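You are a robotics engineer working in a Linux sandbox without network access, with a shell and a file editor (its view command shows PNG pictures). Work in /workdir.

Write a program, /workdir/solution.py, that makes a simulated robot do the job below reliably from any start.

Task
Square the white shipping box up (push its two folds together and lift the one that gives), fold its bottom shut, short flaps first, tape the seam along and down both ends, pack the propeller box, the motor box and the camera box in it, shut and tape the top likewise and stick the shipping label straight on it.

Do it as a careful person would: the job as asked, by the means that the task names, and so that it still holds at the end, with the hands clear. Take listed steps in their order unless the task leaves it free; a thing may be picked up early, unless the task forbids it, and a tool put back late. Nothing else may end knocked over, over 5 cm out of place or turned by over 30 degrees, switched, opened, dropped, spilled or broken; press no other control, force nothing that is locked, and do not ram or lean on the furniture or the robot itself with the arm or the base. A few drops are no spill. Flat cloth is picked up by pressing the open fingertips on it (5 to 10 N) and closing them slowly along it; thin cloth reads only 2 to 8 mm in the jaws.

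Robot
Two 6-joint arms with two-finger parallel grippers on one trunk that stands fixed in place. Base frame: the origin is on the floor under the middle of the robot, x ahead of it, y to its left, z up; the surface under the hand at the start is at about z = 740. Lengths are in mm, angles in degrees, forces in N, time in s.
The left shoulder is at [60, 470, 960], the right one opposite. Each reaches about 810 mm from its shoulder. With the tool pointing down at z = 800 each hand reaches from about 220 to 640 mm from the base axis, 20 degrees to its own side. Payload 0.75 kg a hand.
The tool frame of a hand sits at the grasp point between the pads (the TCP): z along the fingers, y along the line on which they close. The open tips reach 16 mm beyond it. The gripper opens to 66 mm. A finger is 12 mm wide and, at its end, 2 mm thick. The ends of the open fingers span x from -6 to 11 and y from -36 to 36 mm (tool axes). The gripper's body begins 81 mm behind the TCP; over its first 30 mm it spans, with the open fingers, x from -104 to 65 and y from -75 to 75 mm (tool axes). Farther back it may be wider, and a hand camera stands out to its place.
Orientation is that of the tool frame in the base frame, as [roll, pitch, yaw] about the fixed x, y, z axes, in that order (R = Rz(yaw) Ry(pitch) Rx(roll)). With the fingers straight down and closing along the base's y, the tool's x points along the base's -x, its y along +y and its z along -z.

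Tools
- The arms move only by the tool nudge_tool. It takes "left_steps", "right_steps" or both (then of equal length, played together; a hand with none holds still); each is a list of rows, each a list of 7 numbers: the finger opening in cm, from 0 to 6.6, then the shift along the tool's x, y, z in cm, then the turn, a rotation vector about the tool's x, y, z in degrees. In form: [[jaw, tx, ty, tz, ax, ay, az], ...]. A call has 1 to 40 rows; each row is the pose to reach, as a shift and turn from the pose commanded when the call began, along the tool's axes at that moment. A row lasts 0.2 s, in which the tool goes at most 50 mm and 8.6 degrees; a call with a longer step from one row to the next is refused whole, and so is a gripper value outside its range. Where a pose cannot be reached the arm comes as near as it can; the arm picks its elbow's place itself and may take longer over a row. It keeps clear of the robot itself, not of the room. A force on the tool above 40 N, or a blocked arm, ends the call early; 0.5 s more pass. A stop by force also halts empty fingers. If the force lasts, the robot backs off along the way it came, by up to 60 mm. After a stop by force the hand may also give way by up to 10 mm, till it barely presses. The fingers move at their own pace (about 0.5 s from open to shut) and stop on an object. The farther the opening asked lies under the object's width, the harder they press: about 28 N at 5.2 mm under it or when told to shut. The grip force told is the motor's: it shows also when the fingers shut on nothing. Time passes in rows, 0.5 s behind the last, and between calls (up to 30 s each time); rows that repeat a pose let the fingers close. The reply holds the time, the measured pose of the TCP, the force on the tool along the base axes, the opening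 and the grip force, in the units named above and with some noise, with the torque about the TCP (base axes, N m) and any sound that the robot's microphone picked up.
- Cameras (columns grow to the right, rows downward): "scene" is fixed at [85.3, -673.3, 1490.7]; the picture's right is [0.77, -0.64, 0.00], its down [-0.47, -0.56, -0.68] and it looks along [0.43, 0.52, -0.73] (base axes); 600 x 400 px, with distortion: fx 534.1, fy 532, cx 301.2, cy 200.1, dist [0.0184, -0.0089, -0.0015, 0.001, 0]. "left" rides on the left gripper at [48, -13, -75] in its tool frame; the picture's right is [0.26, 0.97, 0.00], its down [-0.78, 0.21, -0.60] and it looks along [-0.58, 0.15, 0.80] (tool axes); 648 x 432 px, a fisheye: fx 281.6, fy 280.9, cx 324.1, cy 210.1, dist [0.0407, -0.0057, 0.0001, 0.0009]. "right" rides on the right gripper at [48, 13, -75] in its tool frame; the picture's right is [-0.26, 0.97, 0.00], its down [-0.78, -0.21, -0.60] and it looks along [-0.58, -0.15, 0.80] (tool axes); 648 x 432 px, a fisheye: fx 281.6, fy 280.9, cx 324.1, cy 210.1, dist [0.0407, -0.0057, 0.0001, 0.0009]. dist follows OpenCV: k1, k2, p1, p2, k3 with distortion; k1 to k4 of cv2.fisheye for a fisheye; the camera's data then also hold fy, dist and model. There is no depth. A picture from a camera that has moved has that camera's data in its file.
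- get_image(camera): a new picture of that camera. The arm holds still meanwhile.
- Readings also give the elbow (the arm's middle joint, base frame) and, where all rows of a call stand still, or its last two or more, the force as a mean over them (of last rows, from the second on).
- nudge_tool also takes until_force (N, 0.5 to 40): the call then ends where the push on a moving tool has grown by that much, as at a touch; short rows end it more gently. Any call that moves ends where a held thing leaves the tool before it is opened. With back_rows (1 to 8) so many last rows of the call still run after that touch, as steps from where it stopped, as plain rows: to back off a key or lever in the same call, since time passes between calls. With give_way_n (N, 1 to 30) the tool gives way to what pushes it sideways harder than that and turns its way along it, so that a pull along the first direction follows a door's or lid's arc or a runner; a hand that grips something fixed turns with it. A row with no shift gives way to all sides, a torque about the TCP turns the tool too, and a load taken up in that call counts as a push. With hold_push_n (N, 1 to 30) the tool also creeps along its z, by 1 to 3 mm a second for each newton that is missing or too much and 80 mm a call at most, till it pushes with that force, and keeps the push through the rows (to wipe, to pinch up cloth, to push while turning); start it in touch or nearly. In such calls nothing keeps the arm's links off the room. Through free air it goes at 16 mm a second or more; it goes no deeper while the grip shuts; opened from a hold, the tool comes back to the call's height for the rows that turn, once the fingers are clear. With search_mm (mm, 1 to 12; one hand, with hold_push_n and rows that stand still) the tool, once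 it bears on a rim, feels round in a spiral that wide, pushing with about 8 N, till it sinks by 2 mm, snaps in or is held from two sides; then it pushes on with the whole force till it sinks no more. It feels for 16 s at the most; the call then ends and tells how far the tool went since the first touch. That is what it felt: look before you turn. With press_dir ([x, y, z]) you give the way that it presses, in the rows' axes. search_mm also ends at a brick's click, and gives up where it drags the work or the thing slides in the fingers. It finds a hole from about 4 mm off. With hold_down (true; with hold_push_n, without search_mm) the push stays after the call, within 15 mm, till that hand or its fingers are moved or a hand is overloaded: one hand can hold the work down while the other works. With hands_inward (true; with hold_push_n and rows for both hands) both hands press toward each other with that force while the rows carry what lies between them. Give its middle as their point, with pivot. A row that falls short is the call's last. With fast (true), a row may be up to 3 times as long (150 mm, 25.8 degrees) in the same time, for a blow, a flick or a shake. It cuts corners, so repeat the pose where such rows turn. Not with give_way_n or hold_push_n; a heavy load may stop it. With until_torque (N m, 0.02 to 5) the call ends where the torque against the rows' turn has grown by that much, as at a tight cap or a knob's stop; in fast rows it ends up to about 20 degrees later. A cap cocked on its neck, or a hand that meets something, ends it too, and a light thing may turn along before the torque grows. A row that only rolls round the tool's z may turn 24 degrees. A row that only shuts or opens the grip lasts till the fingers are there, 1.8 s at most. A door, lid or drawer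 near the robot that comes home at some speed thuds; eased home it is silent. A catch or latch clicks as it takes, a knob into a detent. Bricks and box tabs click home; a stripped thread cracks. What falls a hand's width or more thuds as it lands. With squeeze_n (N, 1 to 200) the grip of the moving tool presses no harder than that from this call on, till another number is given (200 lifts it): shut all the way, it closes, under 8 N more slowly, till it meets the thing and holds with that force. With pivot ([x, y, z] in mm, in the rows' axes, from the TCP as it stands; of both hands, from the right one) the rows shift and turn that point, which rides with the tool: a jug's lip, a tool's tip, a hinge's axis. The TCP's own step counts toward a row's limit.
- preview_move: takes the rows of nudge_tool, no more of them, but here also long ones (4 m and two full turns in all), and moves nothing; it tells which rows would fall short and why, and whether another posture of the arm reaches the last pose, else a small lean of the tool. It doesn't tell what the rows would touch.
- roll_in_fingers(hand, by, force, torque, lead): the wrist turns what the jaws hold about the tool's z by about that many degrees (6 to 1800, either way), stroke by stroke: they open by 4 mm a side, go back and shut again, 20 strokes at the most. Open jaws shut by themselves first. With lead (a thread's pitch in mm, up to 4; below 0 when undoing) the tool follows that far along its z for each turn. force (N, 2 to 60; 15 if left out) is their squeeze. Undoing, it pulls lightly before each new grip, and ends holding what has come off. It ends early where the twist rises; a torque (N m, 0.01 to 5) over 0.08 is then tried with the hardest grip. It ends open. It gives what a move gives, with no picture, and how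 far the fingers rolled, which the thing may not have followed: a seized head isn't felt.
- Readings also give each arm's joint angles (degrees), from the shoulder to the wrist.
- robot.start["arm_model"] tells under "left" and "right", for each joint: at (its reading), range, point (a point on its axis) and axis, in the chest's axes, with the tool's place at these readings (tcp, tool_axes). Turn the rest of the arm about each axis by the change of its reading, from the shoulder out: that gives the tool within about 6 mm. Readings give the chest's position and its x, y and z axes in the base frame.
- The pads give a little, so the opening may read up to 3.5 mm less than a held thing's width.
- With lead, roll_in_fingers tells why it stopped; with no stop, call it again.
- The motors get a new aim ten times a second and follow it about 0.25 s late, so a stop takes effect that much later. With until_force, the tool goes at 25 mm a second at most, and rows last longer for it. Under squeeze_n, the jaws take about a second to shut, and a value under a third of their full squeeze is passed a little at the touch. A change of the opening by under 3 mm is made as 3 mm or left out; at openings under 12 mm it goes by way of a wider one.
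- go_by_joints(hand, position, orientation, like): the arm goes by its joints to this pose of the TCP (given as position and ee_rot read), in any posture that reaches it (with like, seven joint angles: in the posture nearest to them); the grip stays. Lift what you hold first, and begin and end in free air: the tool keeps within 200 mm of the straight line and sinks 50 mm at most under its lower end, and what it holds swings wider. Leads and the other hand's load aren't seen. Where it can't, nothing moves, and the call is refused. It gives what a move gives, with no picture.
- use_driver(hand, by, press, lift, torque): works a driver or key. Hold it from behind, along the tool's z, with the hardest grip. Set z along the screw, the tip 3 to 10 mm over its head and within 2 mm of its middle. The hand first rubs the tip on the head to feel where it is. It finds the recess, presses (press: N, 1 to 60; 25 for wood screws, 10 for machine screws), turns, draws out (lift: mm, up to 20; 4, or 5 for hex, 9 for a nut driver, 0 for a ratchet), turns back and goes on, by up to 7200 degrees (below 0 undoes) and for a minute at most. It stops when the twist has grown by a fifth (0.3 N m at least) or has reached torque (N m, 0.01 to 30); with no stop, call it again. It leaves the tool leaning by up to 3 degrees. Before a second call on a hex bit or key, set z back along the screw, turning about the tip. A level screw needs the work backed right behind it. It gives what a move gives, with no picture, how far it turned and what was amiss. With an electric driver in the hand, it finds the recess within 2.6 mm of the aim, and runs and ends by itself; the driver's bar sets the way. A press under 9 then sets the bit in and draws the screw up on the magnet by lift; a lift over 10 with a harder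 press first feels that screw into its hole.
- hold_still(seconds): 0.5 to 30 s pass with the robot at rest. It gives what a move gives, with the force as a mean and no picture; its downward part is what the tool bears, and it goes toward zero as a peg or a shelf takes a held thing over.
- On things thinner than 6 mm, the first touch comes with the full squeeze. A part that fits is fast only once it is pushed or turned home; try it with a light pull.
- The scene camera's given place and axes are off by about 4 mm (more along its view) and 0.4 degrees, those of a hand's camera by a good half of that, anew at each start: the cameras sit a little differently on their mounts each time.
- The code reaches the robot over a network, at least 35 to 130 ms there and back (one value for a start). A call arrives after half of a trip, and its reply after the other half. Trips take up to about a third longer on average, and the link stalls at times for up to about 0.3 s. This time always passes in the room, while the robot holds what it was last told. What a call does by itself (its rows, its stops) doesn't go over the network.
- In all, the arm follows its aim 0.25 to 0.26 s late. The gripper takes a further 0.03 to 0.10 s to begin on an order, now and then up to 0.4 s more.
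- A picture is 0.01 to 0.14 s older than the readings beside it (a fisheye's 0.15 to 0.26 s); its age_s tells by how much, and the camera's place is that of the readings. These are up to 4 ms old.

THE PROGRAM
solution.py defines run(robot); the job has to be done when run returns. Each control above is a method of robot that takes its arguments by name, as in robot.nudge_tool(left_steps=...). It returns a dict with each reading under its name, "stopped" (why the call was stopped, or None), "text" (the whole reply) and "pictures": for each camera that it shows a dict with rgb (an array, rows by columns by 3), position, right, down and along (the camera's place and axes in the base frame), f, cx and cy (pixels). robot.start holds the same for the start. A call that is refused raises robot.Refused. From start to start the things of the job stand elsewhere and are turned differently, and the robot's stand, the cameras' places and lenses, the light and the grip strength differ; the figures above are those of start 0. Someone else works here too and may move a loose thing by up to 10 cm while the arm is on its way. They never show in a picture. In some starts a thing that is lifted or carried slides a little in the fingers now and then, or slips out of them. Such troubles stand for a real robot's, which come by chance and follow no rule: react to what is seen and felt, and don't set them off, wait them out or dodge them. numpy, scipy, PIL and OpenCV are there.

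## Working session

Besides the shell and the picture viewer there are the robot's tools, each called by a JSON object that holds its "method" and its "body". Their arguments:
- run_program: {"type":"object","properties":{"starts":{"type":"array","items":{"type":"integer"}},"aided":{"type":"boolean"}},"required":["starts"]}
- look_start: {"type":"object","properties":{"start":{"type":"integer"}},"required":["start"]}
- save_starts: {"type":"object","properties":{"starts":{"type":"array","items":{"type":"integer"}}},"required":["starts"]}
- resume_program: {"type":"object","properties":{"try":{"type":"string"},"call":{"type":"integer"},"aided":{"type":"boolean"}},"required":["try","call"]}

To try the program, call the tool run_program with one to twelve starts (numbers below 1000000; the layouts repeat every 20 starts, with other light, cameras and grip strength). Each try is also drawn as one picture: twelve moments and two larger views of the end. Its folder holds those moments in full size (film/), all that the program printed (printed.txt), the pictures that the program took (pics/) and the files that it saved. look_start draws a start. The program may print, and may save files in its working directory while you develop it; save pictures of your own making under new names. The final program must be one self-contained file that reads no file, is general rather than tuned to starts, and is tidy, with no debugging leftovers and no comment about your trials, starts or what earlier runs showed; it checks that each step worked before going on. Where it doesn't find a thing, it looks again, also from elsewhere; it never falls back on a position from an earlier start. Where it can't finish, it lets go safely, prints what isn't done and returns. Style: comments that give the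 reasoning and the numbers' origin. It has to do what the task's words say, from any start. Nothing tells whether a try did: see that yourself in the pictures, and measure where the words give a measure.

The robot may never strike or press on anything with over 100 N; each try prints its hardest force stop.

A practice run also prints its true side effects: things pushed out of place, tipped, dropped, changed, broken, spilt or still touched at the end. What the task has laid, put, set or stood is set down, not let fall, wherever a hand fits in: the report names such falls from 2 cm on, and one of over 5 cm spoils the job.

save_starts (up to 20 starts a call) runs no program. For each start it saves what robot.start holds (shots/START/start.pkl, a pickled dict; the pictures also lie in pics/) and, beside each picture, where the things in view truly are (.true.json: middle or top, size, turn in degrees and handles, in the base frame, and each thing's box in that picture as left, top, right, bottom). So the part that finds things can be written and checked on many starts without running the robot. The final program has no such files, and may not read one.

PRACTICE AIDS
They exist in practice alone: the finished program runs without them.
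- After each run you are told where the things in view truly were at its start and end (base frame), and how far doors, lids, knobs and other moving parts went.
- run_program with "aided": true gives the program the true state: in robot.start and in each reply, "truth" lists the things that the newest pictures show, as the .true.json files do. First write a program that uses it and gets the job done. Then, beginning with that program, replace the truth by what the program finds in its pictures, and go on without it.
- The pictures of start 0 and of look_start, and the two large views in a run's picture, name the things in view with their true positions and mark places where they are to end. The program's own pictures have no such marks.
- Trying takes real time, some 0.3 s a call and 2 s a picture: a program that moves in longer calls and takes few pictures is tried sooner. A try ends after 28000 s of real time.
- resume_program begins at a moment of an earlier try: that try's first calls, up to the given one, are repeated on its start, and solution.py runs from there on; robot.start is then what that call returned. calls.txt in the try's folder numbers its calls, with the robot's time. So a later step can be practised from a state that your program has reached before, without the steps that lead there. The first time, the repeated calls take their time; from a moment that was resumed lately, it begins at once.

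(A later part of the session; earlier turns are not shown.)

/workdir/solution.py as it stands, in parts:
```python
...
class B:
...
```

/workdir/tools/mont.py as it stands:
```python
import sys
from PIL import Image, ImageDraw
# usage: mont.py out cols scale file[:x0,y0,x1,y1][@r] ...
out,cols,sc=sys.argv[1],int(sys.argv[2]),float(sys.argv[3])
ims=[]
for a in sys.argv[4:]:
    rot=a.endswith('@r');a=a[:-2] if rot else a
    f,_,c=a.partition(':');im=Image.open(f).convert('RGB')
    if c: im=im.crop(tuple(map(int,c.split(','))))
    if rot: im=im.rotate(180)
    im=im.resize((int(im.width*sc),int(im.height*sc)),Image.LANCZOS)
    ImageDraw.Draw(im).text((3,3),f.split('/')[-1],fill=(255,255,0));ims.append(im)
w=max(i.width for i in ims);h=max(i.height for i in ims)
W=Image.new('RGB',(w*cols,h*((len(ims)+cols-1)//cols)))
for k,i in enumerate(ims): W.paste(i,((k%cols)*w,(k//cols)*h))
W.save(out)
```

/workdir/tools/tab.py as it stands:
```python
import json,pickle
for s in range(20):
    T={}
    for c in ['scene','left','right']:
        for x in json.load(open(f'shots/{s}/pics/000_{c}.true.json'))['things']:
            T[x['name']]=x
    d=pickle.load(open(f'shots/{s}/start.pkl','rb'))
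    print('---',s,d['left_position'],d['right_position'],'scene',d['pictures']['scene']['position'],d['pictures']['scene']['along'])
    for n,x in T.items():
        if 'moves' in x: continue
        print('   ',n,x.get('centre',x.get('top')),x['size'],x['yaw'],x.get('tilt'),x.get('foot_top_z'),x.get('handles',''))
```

View /workdir/v/a.png

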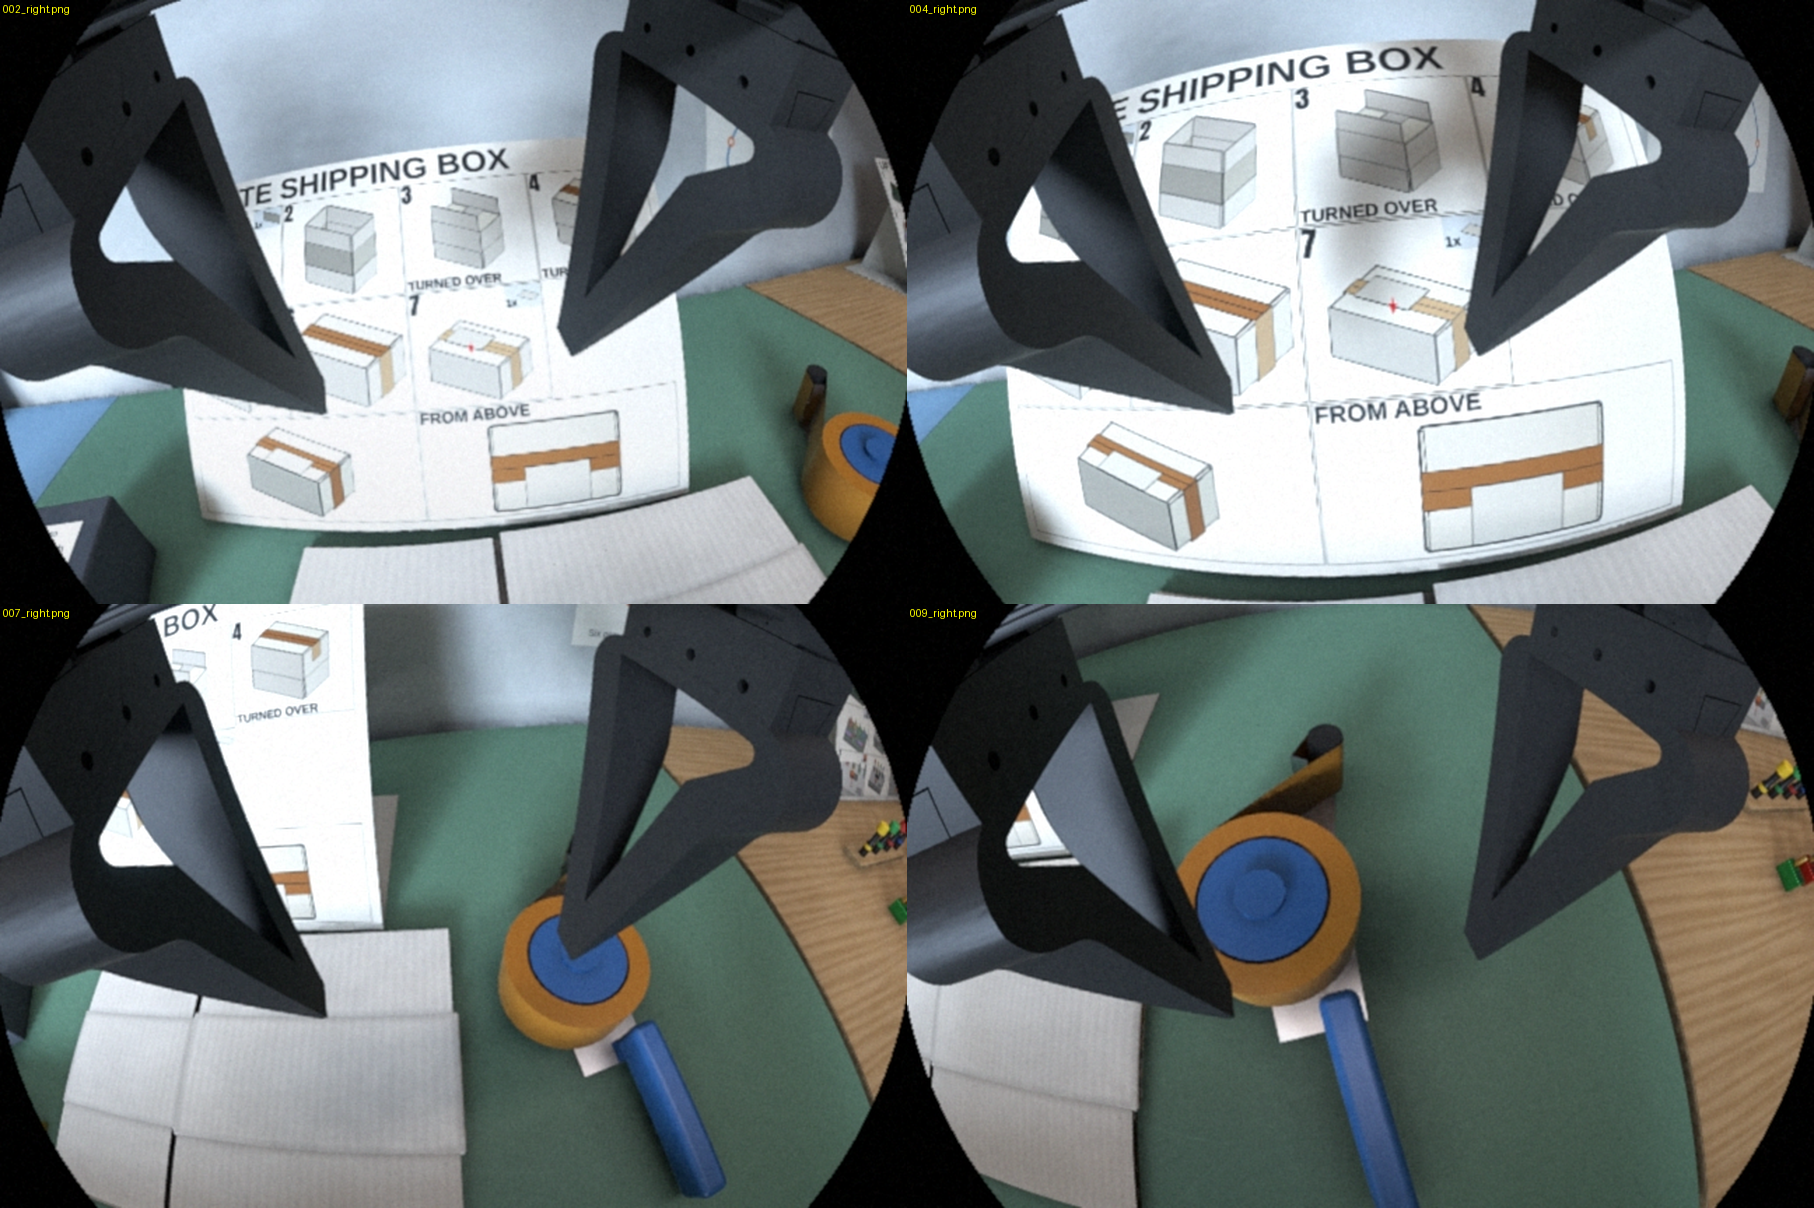

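```bash
cd /workdir && mkdir -p src
cat > b.sh <<'EOF'
#!/bin/bash
cd /workdir; cat "$@" > solution.py; python3 -m py_compile solution.py && echo built $(wc -l < solution.py)
EOF
chmod +x b.sh
cat > src/geo.py <<'EOF'
import time
import cv2
import numpy as np
from scipy.optimize import least_squares
from scipy.spatial.transform import Rotation

X, Y, Z = np.eye(3)
HANDS = ("left", "right")
TABLE = 740.0


def vec(*v):
    return np.array(v, float)


def unit(v):
    v = np.asarray(v, float)
    return v / np.linalg.norm(v)


def rot(axis, deg):
    return cv2.Rodrigues(unit(axis) * np.radians(deg))[0]


def rotv(v):
    """Rotation matrix of a rotation vector in degrees."""
    return cv2.Rodrigues(np.radians(np.asarray(v, float)))[0]


def logr(R):
    return Rotation.from_matrix(R).as_rotvec(degrees=True)


def pose(p=(0, 0, 0), R=None):
    T = np.eye(4)
    T[:3, 3] = p
    if R is not None:
        T[:3, :3] = R
    return T


def inv(T):
    return pose(-T[:3, :3].T @ T[:3, 3], T[:3, :3].T)


def apply(T, pts):
    return np.asarray(pts, float) @ T[:3, :3].T + T[:3, 3]


def axes_zx(z, x):
    z = unit(z)
    x = unit(np.asarray(x, float) - z * np.dot(x, z))
    return np.column_stack([x, np.cross(z, x), z])


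def blend(A, B, s):
    return pose(A[:3, 3] + s * (B[:3, 3] - A[:3, 3]),
                A[:3, :3] @ rotv(s * logr(A[:3, :3].T @ B[:3, :3])))


def gap(A, B):
    """Distance (mm) and angle (degrees) between two poses."""
    return (np.linalg.norm(A[:3, 3] - B[:3, 3]),
            np.linalg.norm(logr(A[:3, :3].T @ B[:3, :3])))


def shifted(T, d):
    return pose(T[:3, 3] + np.asarray(d, float), T[:3, :3])


def wrap(a, period=360.0):
    return (a + period / 2) % period - period / 2


# Link lengths as they follow from robot.start["arm_model"]; the left arm is the right one's mirror.
SHOULDER = {"left": vec(60, 470, 960), "right": vec(60, -470, 960)}
MIRROR = {"left": vec(-1, 1, 1, -1, 1, -1), "right": np.ones(6)}
UPPER, FORE, HAND = vec(59.55, 0, 300), 300.0, 199.7
Q_MIN, Q_MAX = vec(-175, -104, 2, -175, -105, -175), vec(175, 70, 178, 175, 126, 175)


def ry(deg):
    c, s = np.cos(np.radians(deg)), np.sin(np.radians(deg))
    return np.array([[c, 0, s], [0, 1, 0], [-s, 0, c]])


def rz(deg):
    c, s = np.cos(np.radians(deg)), np.sin(np.radians(deg))
    return np.array([[c, -s, 0], [s, c, 0], [0, 0, 1]])


def chain(hand, q):
    """Tool pose, and a point on and the direction of each joint's axis."""
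    R1 = rz(q[0])
    R2 = R1 @ ry(q[1])
    R3 = R2 @ ry(q[2])
    R4 = R3 @ rz(q[3])
    R6 = R4 @ ry(q[4]) @ rz(q[5])
    s = SHOULDER[hand]
    e = s + R2 @ UPPER
    w = e + R3[:, 2] * FORE
    return (pose(w + R6[:, 2] * HAND, R6), np.array([s, s, e, w, w, w]),
            np.array([Z, R1[:, 1], R1[:, 1], R3[:, 2], R4[:, 1], R6[:, 2]]))


def fk(hand, q):
    return chain(hand, q)[0]


def ik(hand, T, near):
    """Elbow-up joint angles for a tool pose, with the wrist posture nearest to `near`."""
    w = T[:3, 3] - T[:3, 2] * HAND - SHOULDER[hand]
    q1 = np.degrees(np.arctan2(w[1], w[0]))
    d, a = np.linalg.norm(w), np.linalg.norm(UPPER)
    bend = np.arccos(np.clip((d * d - a * a - FORE ** 2) / (2 * a * FORE), -1, 1))
    lean = np.arctan2(np.hypot(w[0], w[1]), w[2]) - np.arctan2(FORE * np.sin(bend), a + FORE * np.cos(bend))
    off = np.arctan2(UPPER[0], UPPER[2])
    q2, q3 = np.degrees(lean - off), np.degrees(bend + off)
    W = (rz(q1) @ ry(q2 + q3)).T @ T[:3, :3]
    best = None
    for sign in (1, -1):
        q4 = np.degrees(np.arctan2(sign * W[1, 2], sign * W[0, 2]))
        q5 = sign * np.degrees(np.arccos(np.clip(W[2, 2], -1, 1)))
        V = (rz(q4) @ ry(q5)).T @ W
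        q = vec(q1, q2, q3, q4, q5, np.degrees(np.arctan2(V[1, 0], V[0, 0])))
        q[[3, 5]] = near[[3, 5]] + wrap(q[[3, 5]] - near[[3, 5]])
        if best is None or np.abs(q - near).sum() < np.abs(best - near).sum():
            best = q
    return best


def project(cam, pose_cam, pts):
    """Pixels of base-frame points; NaN for those that the lens does not show."""
    p = apply(inv(pose_cam), np.atleast_2d(pts))
    k = cam["dist"]
    if cam["model"] == "fisheye":
        r = np.maximum(np.hypot(p[:, 0], p[:, 1]), 1e-9)
        t = np.arctan2(r, p[:, 2])
        t2 = t * t
        s = t * (1 + t2 * (k[0] + t2 * (k[1] + t2 * (k[2] + t2 * k[3])))) / r
        x, y = p[:, 0] * s, p[:, 1] * s
    else:
        z = np.maximum(p[:, 2], 1.0)
        a, b = np.clip(p[:, 0] / z, -1.5, 1.5), np.clip(p[:, 1] / z, -1.5, 1.5)
        r2 = a * a + b * b
        s = 1 + r2 * (k[0] + r2 * (k[1] + r2 * k[4]))
        x = a * s + 2 * k[2] * a * b + k[3] * (r2 + 2 * a * a)
        y = b * s + k[2] * (r2 + 2 * b * b) + 2 * k[3] * a * b
    return np.column_stack([cam["f"] * x + cam["cx"], cam["fy"] * y + cam["cy"]])


def rays(cam, pose_cam, px):
    px = np.asarray(px, float).reshape(-1, 1, 2)
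    K = np.array([[cam["f"], 0, cam["cx"]], [0, cam["fy"], cam["cy"]], [0, 0, 1]])
    undistort = cv2.fisheye.undistortPoints if cam["model"] == "fisheye" else cv2.undistortPoints
    n = undistort(px, K, np.asarray(cam["dist"], float)).reshape(-1, 2)
    d = np.column_stack([n, np.ones(len(n))])
    return d / np.linalg.norm(d, axis=1, keepdims=True) @ pose_cam[:3, :3].T


def told_pose(cam):
    R = np.column_stack([cam["right"], cam["down"], cam["along"]])
    u, _, vt = np.linalg.svd(R)
    return pose(cam["position"], u @ vt)


EOF
cat > src/dev0.py <<'EOF'
import pickle
class Bot:
    def __init__(s, robot):
        s.r = robot; s.log = []; s.q = {}; s.T = {}; s.last = None
        s.read(robot.start)
        s.cmd = {h: s.T[h].copy() for h in HANDS}
        s.jaw = {h: (6.6 if robot.start[h+'_finger_gap']>60 else 0.0 if robot.start[h+'_grip_force']>3 else robot.start[h+'_finger_gap']/10) for h in HANDS}
        s.n = 0
    def read(s, r):
        s.last = r
        for h in HANDS:
            s.T[h] = pose(r[h+'_position'], Rotation.from_euler('xyz', r[h+'_ee_rot'], degrees=True).as_matrix())
            s.q[h] = ik(h, s.T[h], np.delete(r[h+'_joint angles'], 2) * MIRROR[h])
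    def rows(s, paths, jaws, step, turn, hold):
        prev = dict(s.cmd); out = {h: [] for h in paths}
        for k in range(len(next(iter(paths.values())))):
            n = 1
            for h in paths:
                d, a = gap(prev[h], paths[h][k]); n = max(n, int(np.ceil(max(d/step, a/turn)-1e-6)))
            for h in paths:
                out[h] += [blend(prev[h], paths[h][k], (i+1)/n) for i in range(n)]; prev[h] = paths[h][k]
        for h in out: out[h] += [out[h][-1]]*hold
        return out
    def go(s, left=None, right=None, jaw=None, step=35, turn=7.5, hold=1, **kw):
        paths = {h: (p if isinstance(p, list) else [p]) for h, p in zip(HANDS, (left, right)) if p is not None}
        for h, j in (jaw or {}).items(): s.jaw[h] = j
        P = s.rows(paths, None, step, turn, hold)
        N = len(next(iter(P.values())))
        for i in range(0, N, 40):
            args = {}
            for h in P:
                args[h+'_steps'] = []
                for T in P[h][i:i+40]:
                    D = inv(s.cmd[h]) @ T
                    args[h+'_steps'].append([float(s.jaw[h]), *map(float, D[:3, 3]/10), *map(float, logr(D[:3, :3]))])
            q0 = dict(s.q)
            r = s.r.nudge_tool(**args, **kw); s.n += 1
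            s.read(r)
            for h in P: s.cmd[h] = P[h][i:i+40][-1] if not r['stopped'] else s.T[h].copy()
            s.log.append(dict(kind='move', n=s.n, cmd=dict(s.cmd), T=dict(s.T), q=dict(s.q), q0=q0, hands=list(P), r={k: v for k, v in r.items() if k != 'pictures'}))
            extra = [l for l in r['text'].split('\n') if not l.startswith(('t:', 'left_', 'right_', 'chest', 'left joints', 'right joints'))]
            if r['stopped'] or extra: print('call', s.n, 'STOP', r['stopped'], extra)
            if r['stopped']: break
        return r
    def look(s, c):
        r = s.r.get_image(camera=c); s.n += 1
        p = r['pictures'][c]
        s.log.append(dict(kind='pic', n=s.n, cam=c, pic={k: v for k, v in p.items() if k != 'rgb'}, truth=r.get('truth'), T=dict(s.T), q=dict(s.q)))
        s.truth = {x['name'].replace('white shipping ', ''): x for x in r.get('truth') or []}
        return p
    def save(s):
        pickle.dump(s.log, open('log.pkl', 'wb'))
    def say(s, h):
        r = s.last
        print(s.n, 't', r['t'], h, 'p', r[h+'_position'], 'cmd', s.cmd[h][:3, 3].round(1), 'F', r.get(h+'_mean force', r[h+'_force']), 'M', r[h+'_moment'], 'gap', r[h+'_finger_gap'], r[h+'_grip_force'])

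MOUNT = {'left': pose([48, -13, -75], axes_zx([-0.58, 0.15, 0.80], [0.26, 0.97, 0])),
         'right': pose([48, 13, -75], axes_zx([-0.58, -0.15, 0.80], [-0.26, 0.97, 0]))}
def down(p, yaw=0, tilt=0):
    return pose(p, rz(yaw) @ ry(180 - tilt))
def aim(h, eye, target, dn):
    z = unit(np.array(target, float) - eye); x = np.cross(dn, z)
    return pose(eye, axes_zx(z, x)) @ inv(MOUNT[h])
def path_ok(h, A, B, q, margin=5):
    n = int(max(np.array(gap(A, B)) / [30, 7])) + 1
    for i in range(n):
        T = blend(A, B, (i+1)/n); q2 = ik(h, T, q)
        if gap(fk(h, q2), T)[0] > 1 or (q2 < Q_MIN+margin).any() or (q2 > Q_MAX-margin).any() or np.abs(q2-q).max() > 25: return False
        q = q2
    return True
EOF
cat > src/e1.py <<'EOF'
def run(robot):
    b = Bot(robot); rng = np.random.default_rng(1)
    T = {x['name']: x for x in robot.start['truth']}
    tgt = np.array(T['propeller box']['centre']) * 0.6 + np.array(T['white shipping box inside']['top']) * 0.4; tgt[2] = 745
    b.go(left=down([330, 400, 1000]))
    for h in ('right', 'left'):
        k = 0; sg = -1 if h == 'right' else 1
        while k < 36:
            eye = vec(rng.uniform(180, 520), sg*rng.uniform(-80, 420), rng.uniform(960, 1150))
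            yaw = rng.uniform(-180, 180)
            P = aim(h, eye, tgt + rng.normal(0, 30, 3) * [1, 1, 0], rz(yaw) @ X) @ pose(R=rot(X, 0))
            P = pose(eye, (P @ MOUNT[h])[:3, :3] @ rot(X, -15)) @ inv(MOUNT[h])
            if P[2, 3] < 900 or P[0, 3] > 500 or P[2, 2] > -0.1 or P[0,3]<220 or not path_ok(h, b.cmd[h], P, b.q[h]): continue
            k += 1
            b.go(**{h: P}, hold=2); b.look(h)
        P = down([330, sg*400, 1000])
        robot.go_by_joints(hand=h, position=[330, sg*400, 1000], orientation=[180, 0, 180]); b.n += 1
        b.cmd[h] = P
        b.go(**{h: P})
    b.look('scene')
    b.save()
EOF
./b.sh src/geo.py src/dev0.py src/e1.py; python3 - <<'EOF'
import sys;sys.path.insert(0,'/workdir')
from solution import *
d=pickle.load(open('/workdir/shots/0/start.pkl','rb'))
for h in HANDS:
    m=d['arm_model'][h];q=np.delete(m['at'],2)*MIRROR[h];T=fk(h,q);print(T[:3,3]-[0,0,960],m['tcp'],T[:3,:3].T.round(4).tolist(),m['tool_axes'],ik(h,T,q)-q)
for s in range(0,20,4):
    d=pickle.load(open(f'/workdir/shots/{s}/start.pkl','rb'))
    for h in HANDS:
        T=pose(d[h+'_position'],Rotation.from_euler('xyz',d[h+'_ee_rot'],degrees=True).as_matrix());c=d['pictures'][h];M=inv(T)@told_pose(c)
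        print(h,M[:3,3].round(1),M[:3,0].round(3),M[:3,2].round(3),c['f'],c['cx'],c['cy'],c['dist'])
EOF
```

```text
built 257
[331.62876725 124.48349262  78.46139935] [331.7, 124.4, 78.4] [[-1.0, 0.001, 0.0094], [0.0011, 0.9999, 0.0102], [-0.0093, 0.0102, -0.9999]] [[-1.0, 0.0003, 0.0086], [0.0004, 0.9999, 0.0102], [-0.0086, 0.0102, -0.9999]] [ 0.00000000e+00  1.06581410e-14 -2.84217094e-14  0.00000000e+00
  1.42108547e-14  0.00000000e+00]
[ 335.58563674 -249.56427676  113.59286947] [335.7, -249.6, 113.5] [[-1.0, -0.0009, 0.0071], [-0.0009, 1.0, -0.0054], [-0.0071, -0.0054, -1.0]] [[-1.0, 0.0, 0.0063], [0.0, 1.0, -0.0054], [-0.0063, -0.0054, -1.0]] [ 0.00000000e+00  6.99440506e-15 -1.42108547e-14  0.00000000e+00
  1.42108547e-14  0.00000000e+00]
left [ 48.8 -12.5 -75.8] [0.255 0.967 0.   ] [-0.576  0.152  0.803] 281.6 324.1 210.1 [ 0.0407 -0.0057  0.0001  0.0009]
right [ 47.3  12.9 -75.6] [-0.257  0.966  0.001] [-0.576 -0.154  0.803] 281.6 324.1 210.1 [ 0.0407 -0.0057  0.0001  0.0009]
left [ 47.1 -11.7 -76. ] [ 0.256  0.967 -0.001] [-0.576  0.154  0.803] 281.6 324.1 210.1 [ 0.0407 -0.0057  0.0001  0.0009]
right [ 47.6  12.3 -75.6] [-0.255  0.967  0.   ] [-0.576 -0.152  0.803] 281.6 324.1 210.1 [ 0.0407 -0.0057  0.0001  0.0009]
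left [ 46.2 -12.  -76.2] [0.256 0.967 0.002] [-0.577  0.151  0.803] 281.6 324.1 210.1 [ 0.0407 -0.0057  0.0001  0.0009]
right [ 48.5  12.5 -75.4] [-0.257  0.966  0.002] [-0.577 -0.155  0.802] 281.6 324.1 210.1 [ 0.0407 -0.0057  0.0001  0.0009]
left [ 48.6 -12.  -75.9] [ 0.255  0.967 -0.001] [-0.577  0.153  0.802] 281.6 324.1 210.1 [ 0.0407 -0.0057  0.0001  0.0009]
right [ 47.2  12.7 -75.6] [-0.256  0.967 -0.001] [-0.576 -0.152  0.803] 281.6 324.1 210.1 [ 0.0407 -0.0057  0.0001  0.0009]
left [ 47.9 -13.9 -76.1] [ 0.256  0.967 -0.001] [-0.575  0.153  0.803] 281.6 324.1 210.1 [ 0.0407 -0.0057  0.0001  0.0009]
right [ 48.   13.  -75.7] [-0.256  0.967 -0.002] [-0.576 -0.151  0.804] 281.6 324.1 210.1 [ 0.0407 -0.0057  0.0001  0.0009]
```

{"method": "run_program", "body": {"starts": [10,13], "aided": true}}

```text
start 10: the program ran to its end; ended at 266 s after 150 calls; force stops 0; side effects: none; picture: runs/004_start10/film.png
truly, at the start (base frame, mm): white shipping box middle [383.0, -180.0, 742.0], turned -90.0 degrees; propeller box middle [393.0, 55.0, 755.0], turned -88.0 degrees; white shipping box inside top [338.0, -180.0, 818.0], turned -90.0 degrees; motor box middle [300.0, 5.0, 760.0], turned -86.0 degrees; camera box middle [284.0, 125.0, 757.0], turned -41.0 degrees; shipping label middle [515.0, 85.0, 815.0], turned -90.0 degrees; white shipping box back wall middle [383.0, -330.0, 751.0], turned to 178.0 degrees (shut 90.0, open 0.0); white shipping box back bottom flap middle [294.0, -330.0, 751.0], turned to 0.0 degrees (shut 90.0, open 0.0); white shipping box back top flap middle [472.0, -330.0, 751.0], turned to 0.0 degrees (shut 90.0, open 0.0); white shipping box left wall middle [383.0, -145.0, 748.0], turned to 2.0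 degrees (shut 90.0, open 0.0); white shipping box front bottom flap middle [294.0, -180.0, 742.0], turned to 0.0 degrees (shut 90.0, open 0.0); white shipping box front top flap middle [472.0, -180.0, 742.0], turned to 0.0 degrees (shut 90.0, open 0.0); white shipping box left bottom flap middle [298.0, -145.0, 748.0], turned to 0.0 degrees (shut 90.0, open 0.0); white shipping box left top flap middle [468.0, -145.0, 748.0], turned to 0.0 degrees (shut 90.0, open 0.0); blue tape gun middle [419.0, -566.0, 769.0], turned 10.0 degrees; label feeder middle [541.0, 85.0, 777.0], turned -90.0 degrees
truly, at the end (base frame, mm): white shipping box middle [383.0, -180.0, 742.0], turned -90.0 degrees; propeller box middle [393.0, 55.0, 755.0], turned -88.0 degrees; white shipping box inside top [338.0, -180.0, 818.0], turned -90.0 degrees; motor box middle [300.0, 5.0, 760.0], turned -86.0 degrees; camera box middle [284.0, 125.0, 757.0], turned -41.0 degrees; shipping label middle [515.0, 85.0, 815.0], turned -90.0 degrees; green clip-in battery middle [380.0, 447.0, 754.0], turned -90.0 degrees; white shipping box back bottom flap middle [294.0, -330.0, 751.0], turned to 0.0 degrees (shut 90.0, open 0.0); white shipping box back wall middle [383.0, -330.0, 751.0], turned to 178.0 degrees (shut 90.0, open 0.0); white shipping box back top flap middle [472.0, -330.0, 751.0], turned to 0.0 degrees (shut 90.0, open 0.0); blue tape gun middle [419.0, -566.0, 769.0], turned 10.0 degrees; red trainer propeller middle [531.0, 500.0, 750.0], turned 0.0 degrees; white shipping box front bottom flap middle [294.0, -180.0, 742.0], turned to 0.0 degrees (shut 90.0, open 0.0); white shipping box left bottom flap middle [298.0, -145.0, 748.0], turned to 0.0 degrees (shut 90.0, open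 0.0); white shipping box left wall middle [383.0, -145.0, 748.0], turned to 2.0 degrees (shut 90.0, open 0.0); white shipping box front top flap middle [472.0, -180.0, 742.0], turned to 0.0 degrees (shut 90.0, open 0.0)
truly, parts that move: white shipping box back wall turns from 90 (shut) to 0 (open) degrees: 178 at the start, 178 to 178 on the way, 178 at the end; white shipping box back bottom flap turns from 90 (shut) to 0 (open) degrees: 0 at the start, 0 to 0 on the way, 0 at the end; white shipping box back top flap turns from 90 (shut) to 0 (open) degrees: 0 at the start, 0 to 0 on the way, 0 at the end; white shipping box left wall turns from 90 (shut) to 0 (open) degrees: 2 at the start, 2 to 2 on the way, 2 at the end; white shipping box front bottom flap turns from 90 (shut) to 0 (open) degrees: 0 at the start, 0 to 0 on the way, 0 at the end; white shipping box front top flap turns from 90 (shut) to 0 (open) degrees: 0 at the start, 0 to 0 on the way, 0 at the end; white shipping box left bottom flap turns from 90 (shut) to 0 (open) degrees: 0 at the start, 0 to 0 on the way, 0 at the end; white shipping box left top flap turns from 90 (shut) to 0 (open) degrees: 0 at the start, 0 to 0 on the way, 0 at the end

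start 13: the program ran to its end; ended at 279 s after 150 calls; force stops 0; side effects: none; picture: runs/004_start13/film.png
truly, at the start (base frame, mm): white shipping box middle [433.0, -180.0, 742.0], turned -90.0 degrees; propeller box middle [443.0, 55.0, 755.0], turned -88.0 degrees; white shipping box inside top [388.0, -180.0, 818.0], turned -90.0 degrees; motor box middle [368.0, 25.0, 760.0], turned -44.0 degrees; camera box middle [364.0, 189.0, 757.0], turned 174.0 degrees; shipping label middle [565.0, 85.0, 815.0], turned -90.0 degrees; white shipping box back wall middle [433.0, -330.0, 751.0], turned to 178.0 degrees (shut 90.0, open 0.0); white shipping box back bottom flap middle [344.0, -330.0, 751.0], turned to 0.0 degrees (shut 90.0, open 0.0); white shipping box front bottom flap middle [344.0, -180.0, 742.0], turned to 0.0 degrees (shut 90.0, open 0.0); white shipping box left wall middle [433.0, -145.0, 748.0], turned to 2.0 degrees (shut 90.0, open 0.0); white shipping box left bottom flap middle [348.0, -145.0, 748.0], turned to 0.0 degrees (shut 90.0, open 0.0); white shipping box right wall middle [433.0, -365.0, 744.0], turned to 2.0 degrees (shut 90.0, open 0.0); white shipping box right bottom flap middle [348.0, -365.0, 744.0], turned to -0.0 degrees (shut 90.0, open 0.0); white shipping box back top flap middle [522.0, -330.0, 751.0], turned to 0.0 degrees (shut 90.0, open 0.0); white shipping box front top flap middle [522.0, -180.0, 742.0], turned to 0.0 degrees (shut 90.0, open 0.0); white shipping box left top flap middle [518.0, -145.0, 748.0], turned to 0.0 degrees (shut 90.0, open 0.0)
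truly, at the end (base frame, mm): white shipping box middle [433.0, -180.0, 742.0], turned -90.0 degrees; propeller box middle [443.0, 55.0, 755.0], turned -88.0 degrees; white shipping box inside top [388.0, -180.0, 818.0], turned -90.0 degrees; motor box middle [368.0, 25.0, 760.0], turned -44.0 degrees; camera box middle [364.0, 189.0, 757.0], turned 174.0 degrees; shipping label middle [565.0, 85.0, 815.0], turned -90.0 degrees; white shipping box right bottom flap middle [348.0, -365.0, 744.0], turned to -0.0 degrees (shut 90.0, open 0.0); white shipping box back bottom flap middle [344.0, -330.0, 751.0], turned to 0.0 degrees (shut 90.0, open 0.0); green clip-in battery middle [430.0, 447.0, 754.0], turned -90.0 degrees; white shipping box right wall middle [433.0, -365.0, 744.0], turned to 2.0 degrees (shut 90.0, open 0.0); white shipping box back wall middle [433.0, -330.0, 751.0], turned to 178.0 degrees (shut 90.0, open 0.0); top plate middle [433.0, 540.0, 747.0], turned -90.0 degrees; white shipping box right top flap middle [518.0, -365.0, 744.0], turned to -0.0 degrees (shut 90.0, open 0.0); white shipping box back top flap middle [522.0, -330.0, 751.0], turned to 0.0 degrees (shut 90.0, open 0.0); blue tape gun middle [469.0, -566.0, 769.0], turned 10.0 degrees; white shipping box front bottom flap middle [344.0, -180.0, 742.0], turned to 0.0 degrees (shut 90.0, open 0.0)
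truly, parts that move: white shipping box back wall turns from 90 (shut) to 0 (open) degrees: 178 at the start, 178 to 178 on the way, 178 at the end; white shipping box back bottom flap turns from 90 (shut) to 0 (open) degrees: 0 at the start, 0 to 0 on the way, 0 at the end; white shipping box front bottom flap turns from 90 (shut) to 0 (open) degrees: 0 at the start, 0 to 0 on the way, 0 at the end; white shipping box left wall turns from 90 (shut) to 0 (open) degrees: 2 at the start, 2 to 2 on the way, 2 at the end; white shipping box left bottom flap turns from 90 (shut) to 0 (open) degrees: 0 at the start, 0 to 0 on the way, 0 at the end; white shipping box right wall turns from 90 (shut) to 0 (open) degrees: 2 at the start, 2 to 2 on the way, 2 at the end; white shipping box right bottom flap turns from 90 (shut) to 0 (open) degrees: -0 at the start, -0 to -0 on the way, -0 at the end; white shipping box back top flap turns from 90 (shut) to 0 (open) degrees: 0 at the start, 0 to 0 on the way, 0 at the end
```

```bash
cd /workdir && ls runs/004_start10 && cat > tools/an1.py <<'EOF'
import sys;sys.path.insert(0,'/workdir')
exec(open('/workdir/src/geo.py').read())
import pickle,itertools
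np.set_printoptions(suppress=True,linewidth=200,precision=2)
def corners(x):
    s=np.array(x['size'])/2
    return np.array(list(itertools.product([-1,1],repeat=3)))*s@rz(x['yaw']).T+x['centre']
def truecam(e):
    c=e['pic'];T0=told_pose(c)
    obs=[(corners(x),np.array(x['box'])) for x in e['truth'] if 'box' in x and x['name'] in('propeller box','motor box','camera box','shipping label','white shipping box','green clip-in battery')]
    if len(obs)<3: return None
    def f(v):
        T=T0@pose(v[:3],rotv(v[3:]));r=[]
        for P,b in obs:
            p=project(c,T,P);r+=list(np.r_[p.min(0),p.max(0)]-b)
        return np.array(r)
    s=least_squares(f,np.zeros(6),loss='soft_l1')
    return T0@pose(s.x[:3],rotv(s.x[3:])),np.sqrt(np.mean(f(s.x)**2)),len(obs),np.sqrt(np.mean(f(np.zeros(6))**2))
if __name__=='__main__':
  L=pickle.load(open(sys.argv[1]+'/log.pkl','rb'))
  for e in L:
    if e['kind']=='pic' and e['cam']!='scene':
        r=truecam(e)
        if r is None: continue
        h=e['cam'];T=e['T'][h];M=inv(T)@told_pose(e['pic']);Tt=r[0]@inv(M)
        print(e['n'],h[0],e['q'][h].round(0),'dp',Tt[:3,3]-T[:3,3],'dr',logr(Tt[:3,:3]@T[:3,:3].T),'rms %.1f n %d r0 %.1f'%r[1:])
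EOF
python3 tools/an1.py runs/004_start10 | awk 'NR%2==0'
```

```text
calls.txt
film
film.png
log.pkl
pics
printed.txt
solution.py
```

```bash
cd /workdir && python3 - <<'EOF'
import pickle
L=pickle.load(open('runs/004_start10/log.pkl','rb'))
for e in L[:12]:
    if e['kind']=='pic':
        print(e['n'],e['cam'],[(x['name'],x.get('box')) for x in e['truth']][:8])
EOF
P=runs/004_start10/pics; ls $P | head -12; python3 tools/mont.py v/a.png 3 0.9 $(ls $P/*_right.png | sed -n '2,10p')
```

```text
3 right [('white shipping box', None), ('propeller box', None), ('white shipping box inside', None), ('motor box', None), ('camera box', None), ('shipping label', None), ('white shipping box left wall', None), ('white shipping box left bottom flap', None)]
5 right [('white shipping box', None), ('propeller box', None), ('white shipping box inside', None), ('motor box', None), ('camera box', None), ('shipping label', None), ('white shipping box left bottom flap', None), ('white shipping box left wall', None)]
7 right [('white shipping box', None), ('propeller box', None), ('white shipping box inside', None), ('motor box', None), ('camera box', None), ('shipping label', None), ('white shipping box back bottom flap', None), ('green clip-in battery', None)]
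9 right [('white shipping box', None), ('propeller box', None), ('white shipping box inside', None), ('motor box', None), ('camera box', None), ('shipping label', None), ('green clip-in battery', None), ('nose camera', None)]
11 right [('white shipping box', None), ('propeller box', None), ('white shipping box inside', None), ('motor box', None), ('camera box', None), ('shipping label', None), ('green clip-in battery', None), ('nose camera', None)]
000_left.json
000_left.png
000_right.json
000_right.png
000_scene.json
000_scene.png
004_right.json
004_right.png
006_right.json
006_right.png
009_right.json
009_right.png
```

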